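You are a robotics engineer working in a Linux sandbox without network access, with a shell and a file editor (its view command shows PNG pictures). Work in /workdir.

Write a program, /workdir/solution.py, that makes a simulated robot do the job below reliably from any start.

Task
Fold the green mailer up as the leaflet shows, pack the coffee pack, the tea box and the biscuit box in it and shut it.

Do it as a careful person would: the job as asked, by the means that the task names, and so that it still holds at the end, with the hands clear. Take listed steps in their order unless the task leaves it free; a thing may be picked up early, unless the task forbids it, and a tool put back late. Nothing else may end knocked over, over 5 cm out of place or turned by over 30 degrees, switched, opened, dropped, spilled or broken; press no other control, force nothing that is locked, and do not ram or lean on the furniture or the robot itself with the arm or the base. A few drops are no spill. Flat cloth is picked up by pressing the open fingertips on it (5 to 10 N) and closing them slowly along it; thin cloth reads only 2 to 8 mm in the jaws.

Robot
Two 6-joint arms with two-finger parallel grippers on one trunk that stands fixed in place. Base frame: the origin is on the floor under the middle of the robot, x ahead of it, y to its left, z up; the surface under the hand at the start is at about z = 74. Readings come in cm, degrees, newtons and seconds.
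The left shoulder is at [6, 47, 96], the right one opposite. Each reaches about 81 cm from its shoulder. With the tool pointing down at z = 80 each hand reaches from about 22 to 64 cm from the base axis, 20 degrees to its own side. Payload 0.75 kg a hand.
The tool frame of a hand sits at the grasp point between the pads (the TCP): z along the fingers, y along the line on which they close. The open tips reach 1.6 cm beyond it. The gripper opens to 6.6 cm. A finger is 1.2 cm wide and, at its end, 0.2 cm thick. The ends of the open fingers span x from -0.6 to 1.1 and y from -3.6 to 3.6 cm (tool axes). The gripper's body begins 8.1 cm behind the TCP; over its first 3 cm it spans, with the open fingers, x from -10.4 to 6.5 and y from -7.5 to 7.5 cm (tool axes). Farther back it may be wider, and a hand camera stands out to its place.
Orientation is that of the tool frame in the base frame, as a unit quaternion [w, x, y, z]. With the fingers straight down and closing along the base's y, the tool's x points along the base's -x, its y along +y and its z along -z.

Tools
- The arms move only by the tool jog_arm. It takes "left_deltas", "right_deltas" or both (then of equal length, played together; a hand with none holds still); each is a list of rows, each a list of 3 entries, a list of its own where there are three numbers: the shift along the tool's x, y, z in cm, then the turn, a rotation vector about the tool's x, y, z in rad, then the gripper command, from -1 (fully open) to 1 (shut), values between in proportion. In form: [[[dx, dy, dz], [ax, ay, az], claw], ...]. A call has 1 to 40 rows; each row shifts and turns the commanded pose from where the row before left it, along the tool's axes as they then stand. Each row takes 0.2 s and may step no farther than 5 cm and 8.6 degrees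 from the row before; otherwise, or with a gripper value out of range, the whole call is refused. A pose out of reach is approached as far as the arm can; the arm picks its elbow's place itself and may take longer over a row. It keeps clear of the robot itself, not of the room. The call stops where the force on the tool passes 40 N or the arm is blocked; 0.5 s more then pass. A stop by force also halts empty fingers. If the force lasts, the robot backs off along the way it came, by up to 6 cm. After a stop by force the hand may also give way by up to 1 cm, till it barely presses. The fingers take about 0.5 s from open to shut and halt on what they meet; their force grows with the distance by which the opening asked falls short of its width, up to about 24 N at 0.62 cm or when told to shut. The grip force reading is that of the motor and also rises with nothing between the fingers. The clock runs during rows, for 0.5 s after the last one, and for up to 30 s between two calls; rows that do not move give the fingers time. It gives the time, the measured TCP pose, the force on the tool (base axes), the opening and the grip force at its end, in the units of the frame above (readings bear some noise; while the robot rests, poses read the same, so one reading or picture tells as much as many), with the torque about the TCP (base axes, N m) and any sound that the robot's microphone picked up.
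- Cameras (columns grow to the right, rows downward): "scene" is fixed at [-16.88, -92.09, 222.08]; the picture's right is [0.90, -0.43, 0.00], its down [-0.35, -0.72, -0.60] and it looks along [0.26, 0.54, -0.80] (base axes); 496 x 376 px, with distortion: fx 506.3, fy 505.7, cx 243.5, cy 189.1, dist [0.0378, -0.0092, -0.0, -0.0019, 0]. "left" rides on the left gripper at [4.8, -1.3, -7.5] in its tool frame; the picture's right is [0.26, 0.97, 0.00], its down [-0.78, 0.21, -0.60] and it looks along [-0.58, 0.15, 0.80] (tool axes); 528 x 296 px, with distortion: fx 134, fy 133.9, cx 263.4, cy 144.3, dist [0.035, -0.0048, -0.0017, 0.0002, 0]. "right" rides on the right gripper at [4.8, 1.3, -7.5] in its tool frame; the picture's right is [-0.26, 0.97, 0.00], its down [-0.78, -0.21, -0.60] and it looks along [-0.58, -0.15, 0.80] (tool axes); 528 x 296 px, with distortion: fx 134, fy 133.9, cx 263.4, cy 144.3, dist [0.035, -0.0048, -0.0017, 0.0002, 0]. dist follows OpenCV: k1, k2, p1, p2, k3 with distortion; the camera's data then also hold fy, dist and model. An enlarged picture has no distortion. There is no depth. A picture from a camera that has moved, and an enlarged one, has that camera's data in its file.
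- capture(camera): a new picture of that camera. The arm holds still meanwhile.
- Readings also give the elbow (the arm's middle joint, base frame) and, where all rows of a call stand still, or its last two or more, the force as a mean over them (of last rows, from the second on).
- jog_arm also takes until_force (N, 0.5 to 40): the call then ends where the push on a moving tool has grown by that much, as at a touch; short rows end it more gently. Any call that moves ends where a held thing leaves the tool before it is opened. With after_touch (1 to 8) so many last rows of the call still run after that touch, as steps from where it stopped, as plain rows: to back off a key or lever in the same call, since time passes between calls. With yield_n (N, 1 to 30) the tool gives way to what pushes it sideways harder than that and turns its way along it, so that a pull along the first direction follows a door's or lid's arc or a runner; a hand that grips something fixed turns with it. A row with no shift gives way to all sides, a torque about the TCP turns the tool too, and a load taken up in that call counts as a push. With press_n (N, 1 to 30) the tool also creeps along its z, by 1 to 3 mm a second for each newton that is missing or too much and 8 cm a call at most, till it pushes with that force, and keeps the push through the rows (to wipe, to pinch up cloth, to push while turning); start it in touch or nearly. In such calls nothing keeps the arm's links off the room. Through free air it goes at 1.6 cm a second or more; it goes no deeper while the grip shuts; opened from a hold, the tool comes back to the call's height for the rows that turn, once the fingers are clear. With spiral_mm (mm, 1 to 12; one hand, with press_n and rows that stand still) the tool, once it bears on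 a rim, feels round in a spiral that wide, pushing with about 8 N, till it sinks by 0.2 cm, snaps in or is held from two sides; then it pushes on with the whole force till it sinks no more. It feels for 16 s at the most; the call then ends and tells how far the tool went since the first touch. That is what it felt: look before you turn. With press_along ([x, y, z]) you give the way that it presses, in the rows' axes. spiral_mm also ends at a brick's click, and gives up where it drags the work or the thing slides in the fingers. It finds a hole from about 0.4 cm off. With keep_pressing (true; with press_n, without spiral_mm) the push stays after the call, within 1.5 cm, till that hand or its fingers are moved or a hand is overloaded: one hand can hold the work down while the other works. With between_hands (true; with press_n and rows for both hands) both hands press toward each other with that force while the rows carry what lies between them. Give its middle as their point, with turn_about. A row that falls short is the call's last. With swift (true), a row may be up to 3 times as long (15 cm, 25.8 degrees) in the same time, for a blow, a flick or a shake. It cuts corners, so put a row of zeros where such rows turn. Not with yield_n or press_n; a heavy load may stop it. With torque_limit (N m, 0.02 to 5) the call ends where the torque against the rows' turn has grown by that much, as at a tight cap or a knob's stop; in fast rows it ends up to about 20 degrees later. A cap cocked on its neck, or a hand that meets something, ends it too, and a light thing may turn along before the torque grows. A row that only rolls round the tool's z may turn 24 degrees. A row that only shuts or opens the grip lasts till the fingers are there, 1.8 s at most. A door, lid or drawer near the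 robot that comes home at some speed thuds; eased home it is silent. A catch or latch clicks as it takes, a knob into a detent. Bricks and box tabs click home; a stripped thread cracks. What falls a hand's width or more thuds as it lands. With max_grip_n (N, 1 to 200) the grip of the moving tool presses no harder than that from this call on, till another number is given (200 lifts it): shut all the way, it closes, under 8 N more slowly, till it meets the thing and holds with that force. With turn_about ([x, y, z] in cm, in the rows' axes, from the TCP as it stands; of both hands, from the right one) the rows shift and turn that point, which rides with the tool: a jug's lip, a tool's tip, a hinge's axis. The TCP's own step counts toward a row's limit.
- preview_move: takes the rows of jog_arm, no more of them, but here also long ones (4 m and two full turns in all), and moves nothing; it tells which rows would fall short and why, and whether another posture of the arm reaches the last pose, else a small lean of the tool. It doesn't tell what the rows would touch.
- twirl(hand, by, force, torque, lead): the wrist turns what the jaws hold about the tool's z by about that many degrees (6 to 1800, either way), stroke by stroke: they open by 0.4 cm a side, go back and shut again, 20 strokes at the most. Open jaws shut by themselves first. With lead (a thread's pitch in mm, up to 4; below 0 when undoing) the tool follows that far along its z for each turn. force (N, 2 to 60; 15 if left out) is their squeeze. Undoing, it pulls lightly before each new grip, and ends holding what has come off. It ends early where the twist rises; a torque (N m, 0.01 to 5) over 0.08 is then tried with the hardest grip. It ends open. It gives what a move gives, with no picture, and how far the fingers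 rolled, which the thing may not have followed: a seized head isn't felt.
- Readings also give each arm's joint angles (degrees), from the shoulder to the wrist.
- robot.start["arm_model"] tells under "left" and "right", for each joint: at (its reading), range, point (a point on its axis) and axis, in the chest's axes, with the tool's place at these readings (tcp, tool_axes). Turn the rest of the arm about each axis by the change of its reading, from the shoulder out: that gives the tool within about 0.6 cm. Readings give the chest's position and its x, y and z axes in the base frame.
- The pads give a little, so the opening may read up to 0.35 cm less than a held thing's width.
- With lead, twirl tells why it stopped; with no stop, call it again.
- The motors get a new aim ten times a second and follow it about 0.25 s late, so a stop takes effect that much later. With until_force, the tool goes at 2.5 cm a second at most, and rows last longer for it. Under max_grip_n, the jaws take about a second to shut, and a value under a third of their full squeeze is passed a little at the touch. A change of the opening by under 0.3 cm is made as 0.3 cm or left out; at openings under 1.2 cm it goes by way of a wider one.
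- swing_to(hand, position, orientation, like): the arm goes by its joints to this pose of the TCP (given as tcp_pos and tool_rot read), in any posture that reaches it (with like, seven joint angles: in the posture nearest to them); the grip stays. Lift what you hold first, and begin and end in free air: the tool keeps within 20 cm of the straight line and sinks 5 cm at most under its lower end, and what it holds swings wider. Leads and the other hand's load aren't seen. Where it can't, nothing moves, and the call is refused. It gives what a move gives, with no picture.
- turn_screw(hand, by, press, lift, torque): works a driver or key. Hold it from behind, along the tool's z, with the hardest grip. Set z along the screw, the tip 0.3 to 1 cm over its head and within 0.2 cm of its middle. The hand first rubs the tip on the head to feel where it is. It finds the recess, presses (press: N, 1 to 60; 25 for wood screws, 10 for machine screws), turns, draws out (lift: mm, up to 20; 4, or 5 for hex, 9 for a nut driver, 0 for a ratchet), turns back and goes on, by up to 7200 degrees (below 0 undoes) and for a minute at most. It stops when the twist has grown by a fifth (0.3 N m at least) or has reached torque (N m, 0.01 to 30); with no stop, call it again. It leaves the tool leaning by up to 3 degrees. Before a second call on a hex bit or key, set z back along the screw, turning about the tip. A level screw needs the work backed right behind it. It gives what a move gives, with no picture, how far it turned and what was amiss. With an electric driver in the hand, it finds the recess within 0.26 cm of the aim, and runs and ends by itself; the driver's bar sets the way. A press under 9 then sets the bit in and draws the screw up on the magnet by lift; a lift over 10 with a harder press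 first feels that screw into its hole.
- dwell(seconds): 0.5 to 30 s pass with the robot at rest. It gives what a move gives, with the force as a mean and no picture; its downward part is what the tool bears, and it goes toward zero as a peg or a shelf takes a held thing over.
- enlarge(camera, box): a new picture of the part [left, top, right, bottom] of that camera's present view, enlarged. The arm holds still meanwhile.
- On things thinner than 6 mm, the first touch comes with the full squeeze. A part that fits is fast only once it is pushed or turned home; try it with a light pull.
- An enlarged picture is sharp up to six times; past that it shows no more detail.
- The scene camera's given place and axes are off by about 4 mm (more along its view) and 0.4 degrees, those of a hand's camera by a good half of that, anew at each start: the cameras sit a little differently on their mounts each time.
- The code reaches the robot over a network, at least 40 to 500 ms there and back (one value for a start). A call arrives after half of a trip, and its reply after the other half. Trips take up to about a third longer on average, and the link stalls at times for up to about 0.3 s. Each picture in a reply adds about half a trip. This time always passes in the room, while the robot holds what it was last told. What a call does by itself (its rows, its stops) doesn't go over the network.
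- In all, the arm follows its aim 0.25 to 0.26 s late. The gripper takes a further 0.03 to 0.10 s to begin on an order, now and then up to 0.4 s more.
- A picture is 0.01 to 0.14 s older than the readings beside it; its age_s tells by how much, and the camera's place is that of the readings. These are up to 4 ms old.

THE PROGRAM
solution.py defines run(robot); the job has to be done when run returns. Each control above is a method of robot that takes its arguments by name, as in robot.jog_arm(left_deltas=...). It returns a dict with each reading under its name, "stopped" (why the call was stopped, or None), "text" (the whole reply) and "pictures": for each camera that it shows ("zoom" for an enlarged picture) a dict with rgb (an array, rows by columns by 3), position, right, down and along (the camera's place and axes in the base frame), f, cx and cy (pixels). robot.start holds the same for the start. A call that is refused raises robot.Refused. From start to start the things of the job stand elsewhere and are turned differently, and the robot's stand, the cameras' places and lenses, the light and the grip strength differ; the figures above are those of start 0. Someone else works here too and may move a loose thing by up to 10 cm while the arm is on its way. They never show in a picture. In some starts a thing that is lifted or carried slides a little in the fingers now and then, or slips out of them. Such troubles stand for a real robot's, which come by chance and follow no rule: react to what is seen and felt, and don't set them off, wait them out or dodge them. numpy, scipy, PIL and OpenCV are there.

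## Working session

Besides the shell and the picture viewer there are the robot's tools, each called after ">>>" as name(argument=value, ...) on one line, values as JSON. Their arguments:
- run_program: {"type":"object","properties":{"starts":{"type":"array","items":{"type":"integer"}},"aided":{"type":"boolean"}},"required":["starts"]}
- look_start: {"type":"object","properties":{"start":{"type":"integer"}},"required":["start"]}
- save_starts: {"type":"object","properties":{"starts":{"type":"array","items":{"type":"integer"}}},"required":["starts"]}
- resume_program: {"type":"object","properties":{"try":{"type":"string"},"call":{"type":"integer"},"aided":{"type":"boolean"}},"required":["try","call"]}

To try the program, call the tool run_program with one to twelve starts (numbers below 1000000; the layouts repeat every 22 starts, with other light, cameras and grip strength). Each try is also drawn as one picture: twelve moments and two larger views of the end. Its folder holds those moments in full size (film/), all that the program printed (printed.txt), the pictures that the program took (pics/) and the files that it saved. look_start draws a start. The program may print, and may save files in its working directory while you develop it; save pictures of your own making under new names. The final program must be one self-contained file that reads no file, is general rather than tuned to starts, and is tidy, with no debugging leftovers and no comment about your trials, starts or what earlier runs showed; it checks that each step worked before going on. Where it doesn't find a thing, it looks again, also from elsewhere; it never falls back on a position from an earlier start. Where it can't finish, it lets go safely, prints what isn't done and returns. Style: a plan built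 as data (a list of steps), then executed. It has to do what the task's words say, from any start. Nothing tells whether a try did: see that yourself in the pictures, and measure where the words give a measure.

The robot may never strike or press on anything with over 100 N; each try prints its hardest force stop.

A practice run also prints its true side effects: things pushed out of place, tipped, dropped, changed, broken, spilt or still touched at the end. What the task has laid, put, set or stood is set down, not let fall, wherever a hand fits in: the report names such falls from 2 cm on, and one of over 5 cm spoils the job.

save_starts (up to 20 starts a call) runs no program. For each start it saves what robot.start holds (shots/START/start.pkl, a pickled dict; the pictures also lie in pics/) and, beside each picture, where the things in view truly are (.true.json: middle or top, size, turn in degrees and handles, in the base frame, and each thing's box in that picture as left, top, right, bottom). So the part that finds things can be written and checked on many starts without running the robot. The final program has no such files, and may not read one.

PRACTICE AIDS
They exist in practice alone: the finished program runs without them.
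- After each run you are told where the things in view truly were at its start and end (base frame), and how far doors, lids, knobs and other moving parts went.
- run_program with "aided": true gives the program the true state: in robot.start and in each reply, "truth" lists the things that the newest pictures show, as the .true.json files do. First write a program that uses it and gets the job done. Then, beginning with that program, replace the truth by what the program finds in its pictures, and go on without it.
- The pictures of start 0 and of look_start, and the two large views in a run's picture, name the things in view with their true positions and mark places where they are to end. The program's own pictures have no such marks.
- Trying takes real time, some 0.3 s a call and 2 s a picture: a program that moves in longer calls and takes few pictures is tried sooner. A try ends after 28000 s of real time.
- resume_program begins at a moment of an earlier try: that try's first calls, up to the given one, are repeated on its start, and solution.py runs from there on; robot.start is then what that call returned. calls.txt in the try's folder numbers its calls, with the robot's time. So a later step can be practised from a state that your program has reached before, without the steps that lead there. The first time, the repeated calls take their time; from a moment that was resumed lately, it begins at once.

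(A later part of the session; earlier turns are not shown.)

```bash
cd /workdir; cat lib.py
```

```text
def poke(x,m,h,at,out,r,top=45,N=12):
    """at: point on the crease (u,v); out: azimuth of the free edge"""
    d=vec(cos(out),sin(out),0); R=lean(out,22,-90*SIDE[h]); f=SIDE[h]; c=vec(*at,0)
    E=lambda rad,w,push=(0,0,0):m.pose(c+d*rad+Z*w,R,OPEN,f,push)
    r+=0.1
    x.move({h:E(r+.8,6)},by_joints=True)
    x.move({h:[E(r+.8,1),E(r+.8,0.05),E(r+.8,0.05,-2*Z)]},step=1.5,rest=1); x.st(m,h,f)
    x.move({h:[E(r,0.05,-2*Z),E(r,0.05,-N*d-2*Z)]},step=0.3,rest=1); x.st(m,h,f)
    x.move({h:[E(r*cos(t),0.15+r*sin(t),-N*(d*cos(t)+Z*sin(t))+2*(Z*cos(t)-d*sin(t))*(t>0)) for t in np.linspace(0,top,9)]},step=0.4,rest=1); x.st(m,h,f)
    x.move({h:[E(r*cos(top),0.15+r*sin(top)),E((r+1.5)*cos(top),0.15+(r+1.5)*sin(top)),E(r+2,6)]},step=1.5)
def hold(x,m,h,u,v,R,F=20):
    x.move({h:m.pose((u,v,8),R)},by_joints=True)
    x.move({h:[m.pose((u,v,1.5),R),m.pose((u,v,.35),R),m.pose((u,v,.35),R,push=(0,0,-F))]},step=2,rest=1)
def release(x,h,up=8):
    t=x.target(h); x.move({h:[t,t._replace(p=t.p+Z*up)]})
def drag(x,m,to,v=8,u=-1,F=15,ln=28):
    P=lambda mm,h,w,push=0:mm.pose((u,SIDE[h]*v,w),lean(90*SIDE[h],ln),push=(0,0,-push))
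    x.move({h:P(m,h,8) for h in HANDS},by_joints=True)
    x.move({h:[P(m,h,1.5),P(m,h,.35),P(m,h,.35,F)] for h in HANDS},step=2,rest=1)
    for h in HANDS: x.st(m,h)
    ms=[Mailer(*(m.place+(vec(*to)-m.place)*t),m.folds) for t in np.linspace(0,1,9)[1:]]
    x.move({h:[P(mm,h,.35,F) for mm in ms] for h in HANDS},step=1,turn_step=3,rest=1)
    for h in HANDS: x.st(ms[-1],h)
    x.move({h:[P(ms[-1],h,.35),P(ms[-1],h,10)] for h in HANDS})
    return ms[-1]
def fork(m,th,v=-10,w=0):
    sp=np.interp(th,[15,90],[90,0])
    return m.pose(vec(6.15,0,.15)+turn(-Y,th)@vec(13.2,v,0.1)+Z*w,lean(-90,58,sp),OPEN,-1)
def flatpush(m,th,v=None,w=0):
    v=np.interp(th,[90,130],[-9.3,-7]) if v is None else v
    return m.pose(vec(6.15,0,.15)+turn(-Y,th)@vec(9.5,v,-0.3)+Z*w,lean(-90,np.interp(th,[90,150],[55,25]),0))
def look(x,tag,names,cam='scene'):
    x.cap(cam); t=x.truth; f=x.folds()
    print(tag,f"#{x.n} t={x.now['time']:.0f}",{short(k):(f[k] if any(ABBR.get(n)==k for n in x.seen) else f'({f.get(k)})') for k in names},t['green mailer']['centre'],t['green mailer']['yaw']+90,t['green mailer']['tilt'])
def arc(m,h,at,out,f):
    """E(th,r): lower fingertip behind a panel hinged at `at`, whose free edge points to azimuth out."""
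    d=vec(cos(out),sin(out),0); c=vec(*at,.15); R0=lean(out,22,-90*f)
    def E(th,r,N=0,up=0,dw=0,R=R0,grip=OPEN,back=0.1):
        a,n=d*cos(th)+Z*sin(th),Z*cos(th)-d*sin(th)
        return m.pose(c+a*r-n*back+Z*dw,R,grip,f,-N*a+up*n)
    return E
def bite(x,m,h,E,r,N,f):
    r+=0.1
    x.move({h:E(0,r+.8,dw=6)},by_joints=True)
    x.move({h:[E(0,r+.8,dw=1),E(0,r+.8),E(0,r+.8,0,-2)]},step=1.5,rest=1); x.st(m,h,f)
    x.move({h:[E(0,r,0,-2),E(0,r,N,-2)]},step=0.3,rest=1); x.st(m,h,f)
    x.move({h:[E(t,r,N,2*(t>0),back=0) for t in np.linspace(0,40,8)]},step=0.4,rest=1); x.st(m,h,f)
def resync(x):
    for h in HANDS: x.swing(h,x.target(h))
def earpose(m,h,end,phi,r=4.6,hh=3.2,gap=0.8,dw=0):
    """end: -1 front, 1 back"""
    s=SIDE[h]; a=m.folds['front wall' if end<0 else 'back wall']
    up,inw=vec(end*cos(a),0,sin(a)),vec(-end*sin(a),0,cos(a))
    e,n=s*Y*cos(phi)+inw*sin(phi),inw*cos(phi)-s*Y*sin(phi)
    if end>0: hh=np.interp(phi,[0,50],[2.0,hh]); r=np.interp(phi,[-70,-30,20],[7,5,r]); gap=np.interp(phi,[-70,-30],[0,gap])
    tip=vec(end*6.15,s*10,.15)+up*hh+e*r-n*gap
    K=FRONT_KEYS if end<0 else BACK_KEYS
    R=mirrored(h,tilt(*[np.interp(phi,K[:,0],K[:,i]) for i in (1,2,3)]))
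    return m.pose(tip-R[:,2]*dw,R)
FRONT_KEYS=np.array([(-20,-3,12,105),(60,-5,17,105),(100,-8,16,90),(130,-4,14,90),(160,-2,14,90)])
BACK_KEYS=np.array([(-60,-17,55,-35),(-20,-16,54,-30),(30,-16,53,-18),(100,-15,53,0),(130,-19,51,13),(160,-28,48,25)])
def tilt(tu,tv,roll):
    """wrist displaced toward (tu,tv) degrees; roll = azimuth to which the block points when upright"""
    return turn_by([-tv,tu,0])@turn(Z,roll)@DOWN
def e2(s,t): return vec(0,s*cos(t),sin(t))
def chain(h): return [h+' outer wall',h+' wall top',h+' inner wall',h+' front ear',h+' back ear','front wall','back wall','lid']
def rollpose(m,h,lo,up,u=-1.5,tu=0):
    """lo, up: (v,w) of the outer and of the inner fingertip, v given for the left side"""
    s=SIDE[h]; d=vec(*up)-vec(*lo); gap=min(np.linalg.norm(d)-0.2,6.6); ln=np.degrees(np.arctan2(d[1],-d[0]))
    R=mirrored(h,turn(Y,tu)@lean(90,ln,-90))
    return m.pose((u,s*lo[0],lo[1]),R,grip_for(gap),s)

EARS=['left back ear','right back ear','left front ear','right front ear','front wall','back wall','lid']
def ear(x,m,h,end,top=152,wait=10,**k):
    o=OTHER[h]; name=h+(' front ear' if end<0 else ' back ear')
    a=m.folds[name]; P=lambda p,**kk: earpose(m,h,end,p,**{**k,**kk})
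    s=P(a-25,dw=4); x.move({h:s._replace(p=s.p+Z*4)},by_joints=True)
    x.move({h:[s,P(a-25)]+[P(p) for p in np.arange(a-8,90,10)]},step=1.5,rest=1)
    look(x,name+' 90',EARS,h)
    x.move({h:[P(p) for p in np.linspace(95,top,7)]},step=1.5,rest=1)
    x.call('dwell',seconds=wait)
    look(x,name+' top',EARS,h)
    s=P(80); x.move({h:[P(p) for p in np.linspace(top-10,80,7)]+[s._replace(p=s.p+Z*7)]},step=1.5,rest=1)
    look(x,name+' rest',EARS,h)
def clamp_pose(m,h,grip=SHUT,vh=4,w=3.6,ln=30,fw=90,dw=0,F=0):
    R=turn(Y,fw-90)@mirrored(h,lean(90,ln,180)); up=vec(-cos(fw),0,sin(fw))
    return m.pose(vec(-6.15,SIDE[h]*vh,.15)+up*w-R[:,2]*dw,R,grip,0,(0,0,-F))
def clamp(x,m,h):
    a=m.folds['front wall']; g=grip_for(3.5)
    x.move({h:clamp_pose(m,h,g,fw=(a+90)/2,dw=9)},by_joints=True)
    x.move({h:[clamp_pose(m,h,g,fw=(a+90)/2)]},step=1.5,rest=1)
    x.move({h:[clamp_pose(m,h,grip_for(2),fw=85),clamp_pose(m,h,grip_for(1),fw=88),clamp_pose(m,h,SHUT)]},step=.5,rest=3)
    x.st(m,h); return m.but({'front wall':90})
def unclamp(x,m,h):
    g=grip_for(3.5)
    x.move({h:[clamp_pose(m,h,g)]},rest=3)
    x.move({h:[clamp_pose(m,h,g,fw=84),clamp_pose(m,h,g,fw=84,dw=9)]},step=2)
def carry(x,m,h,to):
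    m1=Mailer(*to,m.folds); x.move({h:[clamp_pose(Mailer(*(m.place+(m1.place-m.place)*t)),h) for t in (.25,.5,.75,1)]},step=1.5,turn_step=3,rest=1); x.move({h:clamp_pose(m1,h,F=6)}); return m1
def bwtip(th,r,v,back=0.2): return vec(6.15,0,.15)+turn(-Y,th)@vec(r,v,-back)
def bwpress(m,th,F=0,dw=0,v=3,r=5.2): return m.pose(bwtip(th,r,v,np.interp(th,[92,120],[1,.2]))+Z*dw,tilt(30,30,20),push=(0,0,-F))
def ups(x,m,F=30):
    hold(x,m,'left',19.8,5,lean(90,20))
    poke(x,m,'right',(19.8,-9.18),-90,5.37)
    release(x,'left'); m=x.see(m)
    hold(x,m,'left',-2.5,6,lean(90,30))
    K=lambda *a:fork(m,*a)
    x.move({'right':[K(0,-16,5),K(0,-16,1),K(0,-16)]},rest=1)
    x.move({'right':K(0)},step=1,rest=1)
    N=['back wall','lid','right wing','left back ear','right back ear']
    def go(a,b): x.move({'right':[K(t) for t in np.linspace(a,b,int(abs(a-b)/8)+2)[1:]]},rest=1)
    go(0,92); x.call('dwell',seconds=6); go(92,45)
    release(x,'left',10); hold(x,m,'left',3,19.5,lean(90,40))
    go(45,134); look(x,'134',N)
    release(x,'left',12)
    x.mark('fork134',m=m.place)
    return ups2(x,m,F)
def ups2(x,m,F=30):
    K=lambda *a:fork(m,*a); N=['back wall','lid','right wing','left back ear','right back ear']
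    x.move({'left':bwpress(m,134,dw=8)},by_joints=True)
    x.move({'left':[bwpress(m,134,dw=1),bwpress(m,134),bwpress(m,138,8)]},step=1.5,rest=1)
    x.move({'right':[K(134,-19),K(134,-22,4)]})
    hold(x,m,'right',3,-19.5,lean(-90,40))
    x.move({'left':[bwpress(m,145,20),bwpress(m,150,F)]},step=.5,rest=1); x.st(m,'left'); look(x,150,N)
    x.call('dwell',seconds=6); look(x,'held',N); x.st(m,'left')
    x.call('dwell',seconds=12); look(x,'held',N); x.st(m,'left')
    x.move({'left':[bwpress(m,t) for t in (150,135,120,105,92,85)]+[bwpress(m,85,v=14,dw=6)]},step=1); look(x,'back',N,'left')
    release(x,'right',10); return x.see(m)
def front(x,m,F=30):
    N=['front wall','left front ear','right front ear','back wall']
    hold(x,m,'left',1.5,13,lean(90,45),F=26)
    def E(th,r,*a,v=None,F=0,**k):
        P=arc(m,'right',(-6.15,np.interp(th,[50,110],[6,2.8])),180,1)(th,r,*a,grip=0,**k)
        return P._replace(push=P.push-F*Z)
    bite(x,m,'right',E,6.3,10,1); look(x,'bite',N,'right')
    x.move({'right':[E(45,5.6,3,1),E(55,5.2),E(70,5),E(80,5),E(90,5)]},step=0.6,rest=1); look(x,'90',N,'right')
    x.move({'right':[E(t,5,back=.2) for t in (100,110,120,134)]},step=0.6,rest=1); look(x,'134',N,'right'); x.st(m,'right',1)
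    x.call('dwell',seconds=10); look(x,'held',N)
    x.move({'right':[E(t,5) for t in (120,100,72)]+[E(72,5,dw=8)]}); look(x,'back',N,'right')
    release(x,'left',10); return x.see(m)

def sweep(x,m,h,wait=6):
    s=SIDE[h]; C=chain(h); R=mirrored(h,lean(90,22,-90))
    P=lambda v,w,u=0:m.pose((u,s*v,w),R,0,s)
    E0=arc(m,h,(0,s*16.95),90*s,s); E=lambda *a,**k:E0(*a,grip=0,**k)
    bite(x,m,h,E,6.47,7,s); look(x,'bite',C,h)
    x.move({h:[P(*p) for p in [(19.5,4.4,0),(16,7,-1),(12,9.3,-1.5),(8.5,10,-2)]]},step=1.2,rest=1); look(x,'up',C,h)
    x.move({h:[P(*p) for p in [(6.2,8.8,-2.5),(5.2,6.4,-2.5),(5.5,5.0,-2.5)]]},step=1.2,rest=1); look(x,'over',C,h)
    x.call('dwell',seconds=wait)
    x.move({h:[P(5.2,6.4,-2.5),P(6.2,8.8,-2.5),P(8.5,10.2,-2.5),P(12,11,-2.5),P(15,14,-2.5)]},step=1.5,rest=1); look(x,'rest',C,h)
def roll(x,m,h,u=-3.4):
    C=chain(h); Q=lambda lo,up:rollpose(m,h,lo,up,u=u)
    x.move({h:[Q((18,12),(14,17.5)),Q((18,5),(14,10.5)),Q((16,3.5),(12,9)),Q((10.7,3.5),(6.7,9))]},step=2)
    for lo,up in [((10.7,3.5),(5.8,6.6)),((10.7,3.5),(6.3,4.5)),((10.7,3.3),(7.6,3.3)),((10.7,3.0),(8.5,3.0)),((10.7,3.0),(9.1,3.0)),((10.2,3.0),(9.8,3.0))]:
        x.move({h:Q(lo,up)},step=0.7,turn_step=4,rest=3); look(x,f"{up} gap {x.gap(h)} {x.now[h+'_gripper_force']}",C,h)
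    x.move({h:Q((11.5,3.0),(7.5,3.0))},rest=4); look(x,'open',C,h)
    x.move({h:[Q((12,3.0),(8,3.0)),Q((12,13),(8,13))]}); look(x,'up',C,h)


def hold2(x,m,h,u,v,R,F=28,g=OPEN):
    P=lambda w,push=(0,0,0): m.pose((u,v,w),R,g,0,push)
    x.move({h:P(8)},by_joints=True)
    x.move({h:[P(1.5),P(.35),P(.35,(0,0,-F))]},step=2,rest=1)
    return lambda fu,fv=0: P(.35,(fu,fv,-F))
def prise(x,m,h,E,r,f,N=10,top=32,brace=None):
    r+=0.1; o=OTHER[h]
    x.move({h:[E(0,r+.9,dw=1),E(0,r+.9),E(0,r+.9,0,-2)]},step=1.5,rest=1)
    x.move({h:[E(0,r,0,-2)]},step=0.3)
    x.move({h:E(0,r,N,-2),**({o:brace(N*.7)} if brace else {})},step=0.3,rest=2); x.st(m,h,f)
    for a,b in ((0,7),(7,15),(15,top)):
        x.move({h:([E(0,r,N,up) for up in (-1.5,-1,-.5,0,.5)] if a==0 else [])+[E(t,r,N,min(1+t/4,4),back=.1) for t in np.linspace(a,b,8)[1:]]},rest=2); x.st(m,h,f); look(x,b,['front wall'],h)
    x.move({h:[E(top,r),E(top,r+1.5),E(0,r+1.5,dw=2)],**({o:brace(0)} if brace else {})},step=1)
def front(x,m,F=30):
    N=['front wall','left front ear','right front ear','back wall']; h='right'
    def E(th,r,*a,v=None,F=0,**k):
        P=arc(m,'right',(-6.15,np.interp(th,[50,110],[7.5,2.8])),180,1)(th,r,*a,**k)
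        return P._replace(push=P.push-F*Z)
    t=x.target(h); x.move({h:t._replace(p=t.p+vec(-10,-4,4))})
    H=hold2(x,m,'left',-.5,10,lean(90,45))
    x.move({h:E(0,7.3,dw=6)},by_joints=True)
    for i in range(3):
        prise(x,m,h,E,6.3,1,N=17,brace=lambda n:H(-n)); m=x.see(m,[h]); a=m.folds['front wall']
        if a>7: break
    assert a>7
    release(x,'left',5); H=hold2(x,m,'left',2.4,13.5,lean(90,45),g=-.3)
    G=lambda *a,**k:E(*a,grip=0,**k)
    x.move({h:[G(0,7.5,dw=.2),G(0,6.0,dw=.2),G(10,5.8),G(25,5.5),G(40,5.2),G(55,5.1),G(70,5),G(80,5),G(90,5)]},step=0.8,rest=1); look(x,'90',N,h)
    x.move({h:[G(t,5,back=.2) for t in (100,110,120,134,140)]},step=0.6,rest=1); look(x,'134',N,h); x.st(m,h,1)
    x.call('dwell',seconds=10); look(x,'held',N)
    x.move({h:[G(t,5) for t in (120,100,72)]+[G(72,5,dw=8)]}); look(x,'back',N,h)
    release(x,'left',10); return x.see(m)


def roll(x,m,h,u=-2.6,tu=-12):
    C=chain(h); Q=lambda lo,up:rollpose(m,h,lo,up,u=u,tu=tu)
    def L(tag): x.st(m,h); look(x,f"{tag} gap {x.gap(h)} {x.now[h+'_gripper_force']}",C,h)
    x.move({h:[Q((18,12),(14,17.5)),Q((18,5),(14,10.5)),Q((16,3.5),(12,9)),Q((10.7,3.5),(6.7,9))]},step=2)
    x.move({h:[Q(*k) for k in [((10.7,3.5),(5.8,6.6)),((10.7,3.3),(5.6,4.6)),((10.7,2.6),(5.9,2.9)),((10.7,1.9),(6.8,1.9)),((10.7,1.6),(7.7,1.6)),((10.7,1.6),(8.6,1.6))]]},step=0.5,turn_step=3,rest=1); L('8.6')
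    P=Q((10.1,1.6),(9.9,1.6))
    x.move({h:P},rest=4); L('shut')
    x.call('jog_arm',**{h+'_deltas':[[[0,0,0],[0,0,0],1]]*3},max_grip_n=10)
    x.move({h:P._replace(push=-26*Z)},rest=4); L('down')
    x.call('jog_arm',**{h+'_deltas':[[[0,0,0],[0,0,0],grip_for(3)]]*3},max_grip_n=200); x.grip[h]=grip_for(3)
    x.move({h:[Q((11.6,1.6),(8.4,1.6)),Q((11.6,10),(8.4,10))]},rest=1); L('up')
def seat(x,m,h):
    C=chain(h); s=SIDE[h]; R=mirrored(h,turn(Y,-15)@lean(90,0,180))
    P=lambda w,F=0:m.pose((-2,9.7*s,w),R,SHUT,0,(0,0,-F))
    x.move({h:P(11)},by_joints=True); x.move({h:P(8)},rest=1); x.st(m,h)
    for F in (10,25):
        x.move({h:P(6.7,F)},step=.5,rest=3); x.st(m,h); look(x,f'seat {F}',C,h)
    x.move({h:[P(6.7),P(12)]},rest=2); look(x,'seated',C,h)


def lidpt(phi,d,v,off=0,bw=90):
    """point d along the lid, off in front of its middle plane"""
    H=vec(6.15+6.3*cos(bw),v,.15+6.3*sin(bw)); a=bw-90+phi
    return H+d*vec(-sin(a),0,cos(a))+off*vec(-cos(a),0,-sin(a))
def sweep(x,m,h,wait=6,tu=-10):
    s=SIDE[h]; C=chain(h); R=mirrored(h,turn(Y,tu)@lean(90,22,-90))
    P=lambda v,w,u=0:m.pose((u,s*v,w),R,0,s)
    E0=arc(m,h,(0,s*16.95),90*s,s); E=lambda *a,**k:E0(*a,grip=0,**k)
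    bite(x,m,h,E,6.47,7,s); look(x,'bite',C,h)
    x.move({h:[P(*p) for p in [(19.5,4.4,0),(16,7,-1),(12,9.3,-1.5),(8.5,10,-2)]]},step=1.2,rest=1); look(x,'up',C,h)
    x.move({h:[P(*p) for p in [(6.2,8.8,-2),(5.2,6.4,-2),(5.5,5.0,-2)]]},step=1.2,rest=1); look(x,'over',C,h)
    x.call('dwell',seconds=wait)
    x.move({h:[P(5.2,6.4,-2),P(6.2,8.8,-2),P(8.5,10.2,-2),P(12,11,-2),P(15,14,-2)]},step=1.5,rest=1); look(x,'rest',C,h)
TRAY={**{s+' '+n:90 for s in HANDS for n in('front ear','back ear','outer wall','wall top','inner wall')},'front wall':90,'back wall':90}
def flappt(phi,th,r,v,off=0):
    a=phi+th
    return lidpt(phi,11.97,v)+r*vec(-sin(a),0,cos(a))+off*vec(-cos(a),0,-sin(a))
def flapfork(m,h,phi,th,g=0.75,v=7,r=3.0,flip=0):
    s=SIDE[h]; a=phi+th; z=-s*Y; xx=vec(-sin(a),0,cos(a))*(-1 if flip else 1)
    return m.pose(flappt(phi,th,r,s*v),np.column_stack([xx,np.cross(z,xx),z]),g)
def wingpt(h,phi,psi,d=7.5,r=3.5,gap=.25):
    s=SIDE[h]
    return lidpt(phi,d,s*(9.18+r*cos(psi)+gap*sin(psi)),r*sin(psi)-gap*cos(psi))
GOODS={'coffee pack':(5.2,8.8,3.2),'tea box':(5.0,8.5,3.0),'biscuit box':(4.8,9.0,2.6)}
def pack(x,m,h,name,v,depth):
    t=x.truth[name]; W,L,H=GOODS[name]; it=Mailer(*t['centre'][:2],t['yaw']-90); arm=x.arms[h]; w=H-depth
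    c=[(abs(q[5]+40),r) for r in (0,180) for P in [it.pose((0,0,w),tilt(0,0,r))] for q in [arm.joints_for(P.p,P.R)] if q is not None]
    R=tilt(0,0,min(c)[1]); G=lambda dw,g:it.pose((0,0,w+dw),R,g)
    x.move({h:G(12,OPEN)},by_joints=True); x.move({h:[G(depth+1,OPEN)]},rest=1); x.st(it,h); x.move({h:[G(0,OPEN)]},step=1,rest=1); x.st(it,h)
    x.move({h:G(0,SHUT)},rest=6,max_grip_n=15); x.st(it,h)
    B=lambda dw,g=SHUT:m.pose((-.3,v,.3+w+dw),tilt(0,0,180),g)
    x.move({h:G(9,SHUT)}); x.move({h:B(8.5)},by_joints=True,rest=1); x.st(m,h)
    x.move({h:[B(2),B(0),B(-.1)]},step=1.5,rest=1); x.st(m,h)
    g=grip_for(W+.35); x.move({h:B(-.1,g)},rest=3,max_grip_n=200); x.st(m,h); x.move({h:[B(3,g),B(12,g)]},step=1.5,rest=1); item(x,m,h,name)
def item(x,m,h,name):
    x.cap(h); t=x.truth[name]; print(name,name in x.seen,m.local(vec(*t['centre'])),t['yaw']-m.place[2],t['tilt'],x.truth['green mailer']['centre'],x.truth['green mailer']['yaw']+90)
def shove(x,m,h,name,v0,v1):
    s=SIDE[h]; W=GOODS[name][0]; R=mirrored(h,tilt(-6,-7,-90)); g=grip_for(3.5)
    P=lambda v,w:m.pose((-.3,s*(v-W/2-.65),w),R,g)
    x.move({h:P(v0-1,13)},by_joints=True); x.move({h:[P(v0-1,1.4),P(v0,1.4)]},step=2); x.move({h:P(v1,1.4)},step=.5,rest=1); x.st(m,h)
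    x.move({h:[P(v1-1,1.4),P(v1-1,13)]},rest=1); item(x,m,h,name)
CL=['lid','flap','left wing','right wing']
def flapfold(x,m,h='left',top=105):
    p=m.folds['lid']; F=lambda *a,**k:flapfork(m,h,*a,flip=1,**k)
    x.move({h:F(p,0,OPEN,v=19)},by_joints=True); x.move({h:[F(p,0,OPEN,v=10),F(p,0,OPEN)]},step=2,rest=1); x.st(m,h)
    x.move({h:F(p,0,grip_for(1.3))},rest=3); g=grip_for(.7)
    x.move({h:F(p,0,g)},rest=3); look(x,'fork',CL,h)
    x.move({h:[F(p+8*t/top,t,g) for t in np.linspace(0,top,8)]},rest=1); look(x,'top',CL,h)
    x.move({h:[F(p+8,t,g) for t in (85,70,55)]}); x.move({h:F(p+8,55,0)},rest=2)
    x.move({h:F(p+8,55,0,v=20)},rest=1); look(x,'rest',CL,h)
def wings(x,m,end=45):
    p=m.folds['lid']; P=lambda h,*a,**k:m.pose(wingpt(h,*a,**k),mirrored(h,tilt(0,54,150)))
    x.move({h:P(h,p,-25,r=9) for h in HANDS},by_joints=True)
    x.move({h:[P(h,p,-25),P(h,p,0),P(h,p+3,30),P(h,p+10,60),P(h,0,98)] for h in HANDS},step=1,rest=1); look(x,'in',CL)
    x.move({h:[P(h,f,98) for f in np.linspace(0,end,6)] for h in HANDS},step=1,rest=1); look(x,'down',CL)
    x.move({h:[P(h,end,98,gap=3),P(h,end,98,gap=8)] for h in HANDS},step=2,rest=1); look(x,'free',CL)
def tuck(x,m):
    p,t=m.folds['lid'],m.folds['flap']; h,o='left','right'
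    P=lambda p,t,gap=.25:m.pose(flappt(p,t,2.3,2.5,-gap),tilt(-36,20,-90))
    Q=lambda p,gap=.25,F=0:m.pose(lidpt(p,9.5,-1.5,-gap),tilt(30,-26,30),push=(0,0,-F))
    x.move({h:P(p,t,7),o:Q(p,7)},by_joints=True)
    x.move({h:[P(p,t),P(p+3,80),P(p+8,105),P(max(p+9,55),112)]},step=1,rest=1); look(x,'flap',CL,h)
    x.move({o:Q(55)},step=1)
    x.move({h:[P(62,112),P(68,111),P(74,108)],o:[Q(62),Q(68),Q(74)]},step=.7,rest=1); look(x,'tucked',CL,h)
    x.move({h:[P(74,108,3),P(60,90,8)]})
    x.move({o:[Q(80),Q(85),Q(90),Q(90,F=5)]},step=.7,rest=2); look(x,'shut',CL,h); x.st(m,o)
    x.call('dwell',seconds=15); look(x,'held',CL,h)
    x.move({o:[Q(90),Q(90,8)]},step=1,rest=1); look(x,'let go',CL,h)
    x.call('dwell',seconds=15); look(x,'later',CL,h)
def shove(x,m,h,name,v0,v1):
    s=-SIDE[h]; W=GOODS[name][0]; R=mirrored(h,tilt(-6,10,90)); g=grip_for(3.5)
    P=lambda v,w:m.pose((-.3,s*(v-W/2-.6),w),R,g)
    x.move({h:P(v0-1,13)},by_joints=True); x.move({h:[P(v0-1,1.4),P(v0,1.4)]},step=2); x.move({h:P(v1,1.4)},step=.5,rest=1); x.st(m,h)
    x.move({h:[P(v1-1,1.4),P(v1-1,13)]},rest=1); item(x,m,h,name)
def clamp(x,m,h,w=3.6):
    a=m.folds['front wall']; g=grip_for(3.5); C=lambda *a,**k:clamp_pose(m,h,*a,w=w,**k)
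    x.move({h:C(g,fw=(a+90)/2,dw=9)},by_joints=True)
    x.move({h:[C(g,fw=(a+90)/2)]},step=1.5,rest=1)
    x.move({h:[C(grip_for(2),fw=(a+270)/4),C(grip_for(1)),C(SHUT)]},step=.5,rest=3); x.move({h:C(SHUT,F=6)})
    x.st(m,h); return m.but({'front wall':90})
def unclamp(x,m,h,w=3.6,fw=84):
    g=grip_for(3.5); C=lambda *a,**k:clamp_pose(m,h,*a,w=w,**k)
    x.move({h:C(SHUT)}); x.move({h:[C(g)]},rest=3)
    x.move({h:[C(g,fw=fw),C(g,fw=fw,dw=9)]},step=2)
def wing(x,m,h,top=122):
    p=m.folds['lid']; P=lambda *a,**k:m.pose(wingpt(h,*a,**k),mirrored(h,tilt(-8,54,130)))
    x.move({h:P(p,-25,r=9)},by_joints=True)
    x.move({h:[P(p,-25),P(p,0),P(p+7,20),P(p+14,50)]},step=1,rest=1); look(x,'50',CL,h)
    x.move({h:[P(p+14,80),P(p+12,100),P(p+8,top)]},step=1,rest=1); look(x,'top',CL,h)
    x.move({h:[P(p+8,90),P(p+8,55),P(p+8,50,gap=6)]},step=2,rest=1); look(x,'rest',CL,h)
def wings(x,m,end=50):
    p=m.folds['lid']; P=lambda h,*a,**k:m.pose(wingpt(h,*a,**k),mirrored(h,tilt(0,54,150)))
    x.move({h:P(h,p,55,gap=7) for h in HANDS},by_joints=True)
    x.move({h:[P(h,p,55,gap=2,r=4),P(h,p,60,r=4),P(h,p,80,r=4),P(h,p,100,r=4)] for h in HANDS},step=1,rest=1); look(x,'in',CL)
    D=lambda h,f,**k:P(h,f,100,r=np.interp(f,[20,50],[4,3.2]),d=np.interp(f,[p,end],[7.5,7]),**k)
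    x.move({h:[D(h,f) for f in np.linspace(p,15,4)] for h in HANDS},step=1,rest=1); look(x,'15',CL)
    x.move({h:[D(h,f) for f in np.linspace(15,end,4)] for h in HANDS},step=1,rest=1); look(x,'down',CL)
    x.move({h:[D(h,end,gap=3),D(h,end-20,gap=8)] for h in HANDS},step=2,rest=1); look(x,'free',CL)
def tuck(x,m):
    p,t=m.folds['lid'],m.folds['flap']; h,o='left','right'
    P=lambda p,t,gap=.25:m.pose(flappt(p,t,3.3,-3,-gap),tilt(-38,18,-90))
    B=lambda u,w=4.5:m.pose((u,-3,w),tilt(26,-45,30))
    Q=lambda p,gap=.25,F=0:m.pose(lidpt(p,9.5,-1.5,-gap),tilt(10,-35,30),push=(0,0,-F))
    x.move({h:P(p,t,7),o:B(8,14)},by_joints=True); x.move({o:[B(8),B(6.7)]},step=1.5)
    x.move({h:[P(p,t),P(p+4,75),P(max(p+8,50),100),P(max(p+9,56),110)]},step=1,rest=1); look(x,'flap',CL,h)
    x.move({h:[P(61,110),P(66,110),P(71,108)]},step=.7,rest=1); look(x,'tucked',CL,h)
    x.move({h:[P(71,108,3),P(60,90,8)]}); look(x,'off',CL,h)
    x.move({o:[B(8),B(8,14)]}); x.move({o:Q(65,3)},by_joints=True)
    x.move({o:[Q(70),Q(80),Q(85),Q(90),Q(90,F=5)]},step=.7,rest=2); look(x,'shut',CL,h); x.st(m,o)
    x.call('dwell',seconds=15); look(x,'held',CL,h)
    x.move({o:[Q(90),Q(90,8)]},step=1,rest=1); look(x,'let go',CL,h)
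    x.call('dwell',seconds=15); look(x,'later',CL,h)
def wingfork(m,h,phi,psi,g=SHUT,diag=38,d=7.5,r=2.8,back=0,flip=0):
    s=SIDE[h]; L=vec(-sin(phi),0,cos(phi)); f=vec(-cos(phi),0,-sin(phi)); E=s*Y*cos(psi)+f*sin(psi)
    b=cos(diag)*L+sin(diag)*E; xx=(cos(diag)*E-sin(diag)*L)*(-1 if flip else 1)
    return m.pose(lidpt(phi,d,s*9.18)+r*E+b*back,np.column_stack([xx,np.cross(-b,xx),-b]),g)
def crease(x,m,top=112):
    p=m.folds['lid']; g=grip_for(.7)
    W=lambda a,b,g,back=0:{h:[wingfork(m,h,p,w,g,90,d=7.3,r=2.3,back=back) for w in ws] for h,ws in zip(HANDS,(a,b))}
    x.move(W([0],[8],OPEN,7),by_joints=True); x.move(W([0],[8],OPEN),step=2,rest=1)
    x.move(W([0],[8],grip_for(1.3)),rest=3); x.move(W([0],[8],g),rest=3); look(x,'fork',CL)
    A=[15,30,45,60]; x.move(W(A,A,g),rest=1); look(x,'60',CL)
    x.move(W([75,90,100,top],[55],g),rest=1); look(x,'left',CL)
    x.move(W([90,75,60,55,55,55,55],[55,55,60,75,90,100,top],g),rest=1); look(x,'right',CL)
    x.move(W([55],[90,75,60,55],g)); x.move(W([55],[55],0),rest=2); x.move(W([55],[55],0,7),rest=1); look(x,'rest',CL)
def crease(x,m,top=105):
    p=m.folds['lid']
    def W(ps,a,b,g=SHUT,back=0,F=0): 
        return {h:[wingfork(m,h,f,w,g,90,d=7.3,r=2.3,back=back)._replace(push=-F*Z) for f,w in np.broadcast(ps,ws)] for h,ws in zip(HANDS,(a,b))}
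    x.move(W(p,[0],[8],OPEN,7),by_joints=True); x.move(W(p,[0],[8],OPEN),step=2,rest=1)
    x.move(W(p,[0],[8],grip_for(1.3)),rest=3); x.move(W(p,[0],[8]),rest=4,max_grip_n=12); look(x,'grip',CL)
    x.move(W([p,0,20,40,55],-5,-5,F=4),rest=1); look(x,'fwd',CL); x.call('dwell',seconds=4)
    x.move(W([40,20,0],0,0,F=2))
    A=[15,30,45,60]; x.move(W(-3,A,A,F=2),rest=1); look(x,'60',CL)
    x.move(W(-3,[75,90,top],[55],F=2),rest=1); look(x,'left',CL)
    x.move(W(-3,[90,75,60,55,55,55],[55,55,60,75,90,top],F=2),rest=1); look(x,'right',CL)
    x.move(W([-3,0,4,8],55,[90,75,60,55])); x.move(W(8,[55],[55],0),rest=2,max_grip_n=200); x.move(W(8,[55],[55],0,7),rest=1); look(x,'rest',CL)
def wings(x,m,end=52):
    p=m.folds['lid']; P=lambda h,*a,**k:m.pose(wingpt(h,*a,**k),mirrored(h,tilt(0,54,150)))
    x.move({h:P(h,p,55,gap=7) for h in HANDS},by_joints=True)
    D=lambda h,f,w,**k:P(h,f,w,r=2.8,d=7.3,**k)
    x.move({h:[D(h,p,50,gap=2),D(h,p,55),D(h,p,75),D(h,p,96)] for h in HANDS},step=1,rest=1); look(x,'in',CL)
    x.move({h:[D(h,f,96) for f in np.linspace(p,end,5)] for h in HANDS},step=1,rest=1); look(x,'down',CL)
    x.move({h:[D(h,end,96,gap=3),D(h,end-20,96,gap=8)] for h in HANDS},step=2,rest=1); look(x,'free',CL)
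def tuckpose(m,p,t,gap=.25,pitch=None):
    pitch=np.interp(p,[55,62,71],[16,22,28]) if pitch is None else pitch
    return m.pose(flappt(p,t,3.3,-2,-gap),turn(Y,-pitch)@lean(90,14,0),grip_for(4.5),-1)
def tuck(x,m):
    p,t=m.folds['lid'],m.folds['flap']; h,o='left','right'
    P=lambda *a:tuckpose(m,*a)
    B=lambda u,w=4.5:m.pose((u,-2,w),tilt(26,-45,30))
    Q=lambda p,gap=.25,F=0:m.pose(lidpt(p,9.5,-1.5,-gap),tilt(10,-35,30),push=(0,0,-F))
    x.move({h:P(p,t,7),o:B(8,14)},by_joints=True); x.move({o:[B(8),B(6.7)]},step=1.5)
    x.move({h:[P(p,t),P(p+4,75),P(max(p+8,50),100),P(max(p+9,56),110)]},step=1,rest=1); look(x,'flap',CL,h)
    x.move({h:[P(61,111),P(66,111),P(71,108)]},step=.7,rest=1); look(x,'tucked',CL,h)
    t=P(71,108,1); x.move({h:[t,t._replace(p=t.p+t.R[:,2]*-8)]}); look(x,'off',CL,h); x.move({h:parked(h)},by_joints=True)
    x.move({o:[B(8),B(8,14)]}); x.move({o:Q(65,3)},by_joints=True)
    x.move({o:[Q(70),Q(80),Q(85),Q(90),Q(90,F=5)]},step=.7,rest=2); look(x,'shut',CL); x.st(m,o)
    x.call('dwell',seconds=15); look(x,'held',CL)
    x.move({o:[Q(90),Q(90,8)]},step=1,rest=1); look(x,'let go',CL)
    x.call('dwell',seconds=15); look(x,'later',CL)
```

```bash
cd /workdir; cat plan.py viz.py; cat e.py; ls runs | tail -5; cat mont.py last.sh
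```

```text
exec(open('/workdir/viz.py').read()); exec(open('/workdir/lib.py').read())
_h={}
def cloud(h,g):
    k=(h,round(g,2))
    if k not in _h:
        P=hand_parts(h,g); pts=[];lab=[]
        for n,v in P.items():
            c=surf(v,0.6 if n.startswith('f') else 1.1); pts.append(c); lab+=[n]*len(c)
        _h[k]=np.vstack(pts),np.array(lab)
    return _h[k]
def pdist(frames,pts,names):
    o={}
    for (n,(R,t)),H in zip(frames.items(),HULLS):
        if n not in names: continue
        l=(pts-t)@R; e=np.maximum((l[:,:2]@H[:,:2].T+H[:,2]).max(1),0); o[n]=np.hypot(e,l[:,2]-.15)-.15
    return o
def clear(m,h,P,touch=(),other=None,tiprad=2.0,frames=None,near=None):
    """min clearance; finger points within tiprad of the tip are ignored for the panels in touch"""
    q=ARMS[h].joints_for(P.p,P.R,near)
    if q is None: return -9,'reach',None
    c,lab=cloud(h,P.grip); pts=P.p+c@P.R.T; frames=frames or m.frames()
    fin=np.char.startswith(lab,'f'); tip=c[:,2]>1.6-tiprad
    best=(9,'')
    names=[n for n in PANELS if abs(frames[n][0][2,2])<0.9999]
    for n,d in pdist(frames,pts,names).items():
        if n in touch: d=np.where(fin,9,d)
        else: d=np.where(tip,d+1,d)
        i=d.argmin()
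        if d[i]<best[0]: best=(d[i],lab[i]+'-'+short(n))
    for d,n in ((np.where(fin,9,pts[:,2]-74.3),'table'),(np.linalg.norm(np.maximum(0,np.stack([pts[:,0]-17.2,pts[:,2]-84.2],1)),axis=1)-2.5,'plate'),((62+(pts[:,2]-74)*.68-pts[:,0])*.83-1,'leaflet')):
        i=d.argmin()
        if d[i]<best[0]: best=(d[i],lab[i]+'-'+n)
    if other is not None:
        d=other.query(pts,distance_upper_bound=8)[0]-1.5; i=d.argmin()
        if d[i]<best[0]: best=(d[i],lab[i]+'-other')
    a=ARMS[h]; mg=np.minimum(q-a.LOW,a.HIGH-q).min()/5
    if mg<best[0]: best=(mg,'joint')
    if abs(q[4])/6<best[0]: best=(abs(q[4])/6,'singular')
    return best[0],best[1],q
def tree(h,P): c,_=cloud(h,P.grip); return cKDTree(P.p+c@P.R.T)
def tilt(tu,tv,roll):
    """wrist displaced toward (tu,tv) degrees; roll = azimuth to which the block points when upright"""
    return turn_by([-tv,tu,0])@turn(Z,roll)@DOWN
def scan(keys,h,grip=SHUT,finger=0,rolls=range(-180,180,30),tus=range(-48,49,12),tvs=range(-48,49,12),cap=2.5,top=6,other=None):
    """keys: list of (m,tip,touch); best constant-roll paths"""
    T=[(a,b) for a in tus for b in tvs if np.hypot(a,b)<=58]; T=np.array(T,float); out=[]
    D=np.linalg.norm(T[:,None]-T[None],axis=2)
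    FR=[k[0].frames() for k in keys]
    for roll in rolls:
        S=[[clear(m,h,m.pose(tip,tilt(a,b,roll),grip,finger),touch,other,frames=fr) for a,b in T] for (m,tip,touch),fr in zip(keys,FR)]
        C=np.array([[(cap-min(s[0],cap))**2*10 for s in r] for r in S])+0.002*np.linalg.norm(T,axis=1)
        acc=C[0]; back=[]
        for c in C[1:]:
            M=acc[None]+0.004*D**2; back.append(M.argmin(1)); acc=M.min(1)+c
        i=acc.argmin(); path=[i]
        for b in back[::-1]: path.append(b[path[-1]])
        path=path[::-1]
        out.append((acc.min(),roll,[(tuple(T[i].astype(int).tolist()),round(float(S[k][i][0]),1),S[k][i][1]) for k,i in enumerate(path)]))
    for o in sorted(out,key=lambda o:o[0])[:top]: print(f'{o[0]:.1f} roll',o[1],' '.join(f'{t}{c}{w if c<cap else ""}' for t,c,w in o[2]))
def trace(h,items,other=None,tag='',bend=0):
    """items: (label,m,Pose,touch)"""
    q=ARMS[h].joints_for(items[0][2].p,items[0][2].R,None,bend);o=[];Q=[]
    for l,m,P,touch in items:
        c,w,q1=clear(m,h,P,touch,other,near=q)
        o.append(f'{l}:{c:.1f}'+(w if c<2.5 else ''))
        if q1 is not None: q=q1; Q.append(q)
    Q=np.array(Q); print(tag,' '.join(o)); print('   q',Q.min(0).round(),Q.max(0).round(),'step',np.abs(np.diff(Q,axis=0)).max(0).round())
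def scan2(keys,h,grip=SHUT,finger=0,rolls=range(-180,180,30),tus=range(-36,37,12),tvs=range(-54,19,9),cap=2.5,top=4,other=None):
    T=np.array([(a,b,r) for a in tus for b in tvs for r in rolls if np.hypot(a,b)<=60],float)
    S=[];Q=[];C=[]
    for m,tip,touch in keys:
        fr=m.frames(); s=[clear(m,h,m.pose(tip,tilt(*t),grip,finger),touch,other,frames=fr) for t in T]; S.append(s)
        Q.append(np.array([e[2] if e[2] is not None else np.full(6,999.) for e in s])); C.append(np.array([(cap-min(e[0],cap))**2*10 for e in s]))
    acc=C[0]; back=[]
    for k in range(1,len(keys)):
        D=((Q[k][:,None,3:]-Q[k-1][None,:,3:])**2).sum(2); M=acc[None]+0.002*D; back.append(M.argmin(1)); acc=M.min(1)+C[k]
    done=[]
    for i in acc.argsort():
        if T[i][2] in done: continue
        done.append(T[i][2]); path=[i]
        for b in back[::-1]: path.append(b[path[-1]])
        print(f'{acc[i]:.1f}',' '.join(f'{tuple(T[j].astype(int).tolist())}{S[k][j][0]:.1f}{S[k][j][1] if S[k][j][0]<cap else ""}' for k,j in enumerate(path[::-1])))
        if len(done)>=top: break
from scipy.optimize import minimize
def refine(keys,h,K,grip=SHUT,finger=0,other=None,cap=2.5,smooth=0.002,rounds=3):
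    """coordinate descent on (tu,tv,roll) per key; keys=[(list of m,tip,touch)]"""
    K=np.array(K,float); FR=[[m.frames() for m in k[0]] for k in keys]
    def one(i,t,near):
        ms,tip,touch=keys[i]; r=[clear(m,h,m.pose(tip,tilt(*t),grip,finger),touch,other,frames=f,near=near) for m,f in zip(ms,FR[i])]
        return min(r,key=lambda r:r[0])
    R=[];q=None
    for i in range(len(K)): R.append(one(i,K[i],q)); q=R[-1][2] if R[-1][2] is not None else q
    def cost(i,r):
        if r[2] is None: return 1e9
        return (cap-min(r[0],cap))**2*10+sum(smooth*((r[2]-R[j][2])[3:]**2).sum() for j in (i-1,i+1) if 0<=j<len(K) and R[j][2] is not None)
    for st in [12,12,6,6,6,3,3][:4+rounds]:
        for i in range(len(K)):
            for d in np.vstack([np.diag([1,1,2]),-np.diag([1,1,2])]):
                t=K[i]+d*st; r=one(i,t,R[i][2])
                if cost(i,r)<cost(i,R[i]): K[i]=t; R[i]=r
    print(f'{sum(cost(i,r) for i,r in enumerate(R)):.0f}',' '.join(f'{tuple(k.astype(int).tolist())}{r[0]:.1f}{r[1] if r[0]<cap else ""}' for k,r in zip(K,R)))
    print('     q',[r[2][3:].round().astype(int).tolist() for r in R if r[2] is not None]); return K
exec(open('/workdir/env.py').read())
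A=lambda *a: np.array(a,float)
ARMS={h:Arm(h) for h in HANDS}
from scipy.spatial import ConvexHull,cKDTree
from PIL import Image
import itertools
def boxpts(x,y,z): return np.array(list(itertools.product(x,y,z)),float)
def hand_parts(h,g):
    w=3.3*(1-g)/2; P={}
    for s in (1,-1):
        f=np.vstack([boxpts((-0.4,0.8),(w,w+0.2),(1.6,)),boxpts((-2.3,1.6),(w+0.1,w+2.55),(-3.5,)),boxpts((-2.9,2.6),(w+0.1,w+2.6),(-5,)),boxpts((-2,2),(w+.1,w+2.3),(-8.1,))])
        f[:,1]*=s; P['fing+' if s>0 else 'fing-']=f
    P['rail']=np.vstack([boxpts((-1.8,1.8),(-7.5,7.5),(-8.1,-10.3)),boxpts((-3.6,3.3),(-3,3),(-8.6,-10.3))])
    c=-1.3*SIDE[h]
    P['cam']=boxpts((3,6.5),(c-1.2,c+1.2),(-7.3,-9.7))
    P['body']=boxpts((-3.6,2.2),(-2.5,2.5),(-10.3,-13.5))
    P['d405']=np.vstack([boxpts((-10.4,),(-2.2,2.2),(-8.4,)),boxpts((-11.4,),(-2.2,2.2),(-10.6,)),boxpts((-6.5,),(-2.2,2.2),(-10.3,-13)),boxpts((-3.6,),(-1.5,1.5),(-11.5,-13.2))])
    P['wrist']=boxpts((-2.6,2.6),(-2.6,2.6),(-13.5,-22))
    return P
def surf(pts,d=0.4):
    H=ConvexHull(pts); o=[]
    for t in H.simplices:
        a,b,c=pts[t]; n=int(max(np.linalg.norm(a-b),np.linalg.norm(a-c),np.linalg.norm(b-c))/d)+1
        i,j=np.meshgrid(range(n+1),range(n+1)); m=i+j<=n
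        o.append(a+np.outer(i[m]/n,b-a)+np.outer(j[m]/n,c-a))
    o=np.vstack(o); _,k=np.unique(np.round(o/(d*0.6)),axis=0,return_index=True); return o[k]
_c={}
def hand_cloud(h,p,R,g):
    key=(h,round(g,2))
    if key not in _c: _c[key]={n:surf(v,0.25 if n.startswith('f') else 0.45) for n,v in hand_parts(h,g).items()}
    C={n:p+v@R.T for n,v in _c[key].items()}
    k=ARMS[h].joints_for(p,R)
    if k is not None:
        E,W=ARMS[h].links(k)[:2]; d=unit(W-E); y=unit(np.cross(d,Z)); F=np.column_stack([np.cross(y,d),y,d])
        if 'fa' not in _c: _c['fa']=surf(np.vstack([boxpts((-3,3),(-3.2,3.2),(-11,2)),boxpts((-1.8,1.8),(-1.8,1.8),(-30,))]),0.8)
        C['forearm']=W+_c['fa']@F.T
    return C,k
_pp={}
def panel_cloud(B,ang):
    T=B.but(ang).frames(); C={}
    for n,(par,piv,ax,poly) in PANELS.items():
        if n not in _pp:
            po=np.array(poly,np.float32); lo=po.min(0); hi=po.max(0)
            g=[(u,v,0.15) for u in np.linspace(lo[0],hi[0],int((hi[0]-lo[0])/.25)+2) for v in np.linspace(lo[1],hi[1],int((hi[1]-lo[1])/.25)+2) if cv2.pointPolygonTest(po,(float(u),float(v)),True)>-0.02]
            _pp[n]=np.array(g)
        R,t=T[n]; C[n]=_pp[n]@R.T+t
    return C
def check(B,ang,left=None,right=None,lim=1.5,tag='',out=True):
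    PC=panel_cloud(B,ang); trees={n:cKDTree(v) for n,v in PC.items()}
    H={}; msg=[]
    for h,t in (('left',left),('right',right)):
        if t is None: continue
        C,k=hand_cloud(h,*t[:3]); H[h]=C
        msg.append(f"{h[0]}:q={k.round(0) if k is not None else 'UNREACH'}")
        for n,c in C.items():
            if c[:,2].min()-74<lim and not n.startswith('f'): msg.append(f"{h[0]}.{n}-table {c[:,2].min()-74:.1f}")
            d=np.linalg.norm(np.maximum(0,np.stack([c[:,0]-17.2,c[:,2]-84.2],1)),axis=1).min()
            if d<lim: msg.append(f"{h[0]}.{n}-PLATE {d:.1f}")
            d=((62+ (c[:,2]-74)*0.68-c[:,0])*0.83).min()
            if d<lim+1: msg.append(f"{h[0]}.{n}-LEAFLET {d:.1f}")
            for m,tr in trees.items():
                d=tr.query(c,distance_upper_bound=lim+0.2)[0].min()-0.15
                if d<lim: msg.append(f"{h[0]}.{n}-{short(m)} {d:.1f}")
    if len(H)==2:
        best=(99,)
        for n,c in H['left'].items():
            tr=cKDTree(c)
            for m,e in H['right'].items():
                d=tr.query(e[::2],distance_upper_bound=12)[0].min()
                if d<best[0]: best=(round(float(d),1),n,m)
        msg.append(f"HH {best}")
    if out: print(tag,'; '.join(msg))
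    return PC,H
def draw(B,ang,left=None,right=None,views=((-90,0),(0,0),(180,90)),S=9,cen=None,size=(520,400),tag=''):
    PC,H=check(B,ang,left,right,out=False)
    pts=[];col=[]
    rs=np.random.RandomState(1)
    for n,c in PC.items(): pts.append(c); col.append(np.tile(A(40,140,70)+rs.uniform(-35,60,3),(len(c),1)))
    for h,C in H.items():
        for n,c in C.items(): pts.append(c); col.append(np.tile((A(200,70,70) if h=='right' else A(70,90,210))+rs.uniform(-45,45),(len(c),1)))
    pl=np.array([(17,y,z) for y in np.arange(-40,40,.5) for z in np.arange(79,84.1,.5)]); pts.append(pl); col.append(np.tile(A(90,90,90),(len(pl),1)))
    pts=np.vstack(pts);col=np.vstack(col).clip(0,255); ims=[]
    cen=B.point(0,0,9) if cen is None else cen
    for az,el in views:
        d=A(np.cos(np.radians(az))*np.cos(np.radians(el)),np.sin(np.radians(az))*np.cos(np.radians(el)),np.sin(np.radians(el)))
        r=A(-np.sin(np.radians(az)),np.cos(np.radians(az)),0); u=np.cross(d,r)
        q=pts-cen; x=(q@r*S+size[0]/2).astype(int); y=(size[1]/2-q@u*S).astype(int); z=q@d; o=np.argsort(z)
        im=np.full((size[1],size[0],3),255,np.uint8); dep=np.full(im.shape[:2],-99.)
        for dx in range(3):
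            for dy in range(3):
                xx=x[o]+dx-1;yy=y[o]+dy-1;m=(xx>=0)&(xx<size[0])&(yy>=0)&(yy<size[1])
                zz=z[o][m]; k=zz>dep[yy[m],xx[m]]
                im[yy[m][k],xx[m][k]]=col[o][m][k]; dep[yy[m][k],xx[m][k]]=zz[k]
        cv2.putText(im,f'{tag} az{az} el{el}',(3,12),0,0.4,(0,0,0)); ims.append(im)
    return np.hstack(ims)
def save(ims): Image.fromarray(np.vstack(ims)).save('/workdir/v/a.png')
def main(x):
    m=Mailer(*x.load('/workdir/runs/050_start5/state_flap.pkl')['m']); m=m.but(x.folds())
    crease(x,m)
    x.move({h:parked(h) for h in HANDS},by_joints=True); x.zoom(m.point(0,0,8),20); look(x,'creased',CL)
    m=x.true_box(); x.mark('creased',m=m.place); assert min(m.folds['left wing'],m.folds['right wing'])>45
    wings(x,m); x.zoom(m.point(0,0,8),20)
    m=x.true_box(); x.mark('wings',m=m.place); assert m.folds['lid']>25
    tuck(x,m); x.move({h:parked(h) for h in HANDS},by_joints=True); x.zoom(m.point(0,0,8),20); look(x,'end',CL)
047_start5
048_start5
049_start5
050_start5
051_start5
import sys
from PIL import Image, ImageDraw
def mont(files,cols,out,scale=1.0):
    ims=[Image.open(f).convert('RGB') for f in files]
    w=max(i.size[0] for i in ims);h=max(i.size[1] for i in ims)
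    w=int(w*scale);h=int(h*scale)
    rows=(len(ims)+cols-1)//cols
    W=Image.new('RGB',(w*cols,h*rows))
    for k,(i,f) in enumerate(zip(ims,files)):
        i=i.resize((int(i.size[0]*scale),int(i.size[1]*scale)),Image.LANCZOS)
        ImageDraw.Draw(i).text((3,3),f.split('/')[-1],fill=(255,255,0))
        W.paste(i,(w*(k%cols),h*(k//cols)))
    W.save(out)
if __name__=='__main__':
    mont(sys.argv[3:],int(sys.argv[1]),'/workdir/v/m.png',float(sys.argv[2]))
#!/bin/bash
ls -d /workdir/runs/* | tail -1
```

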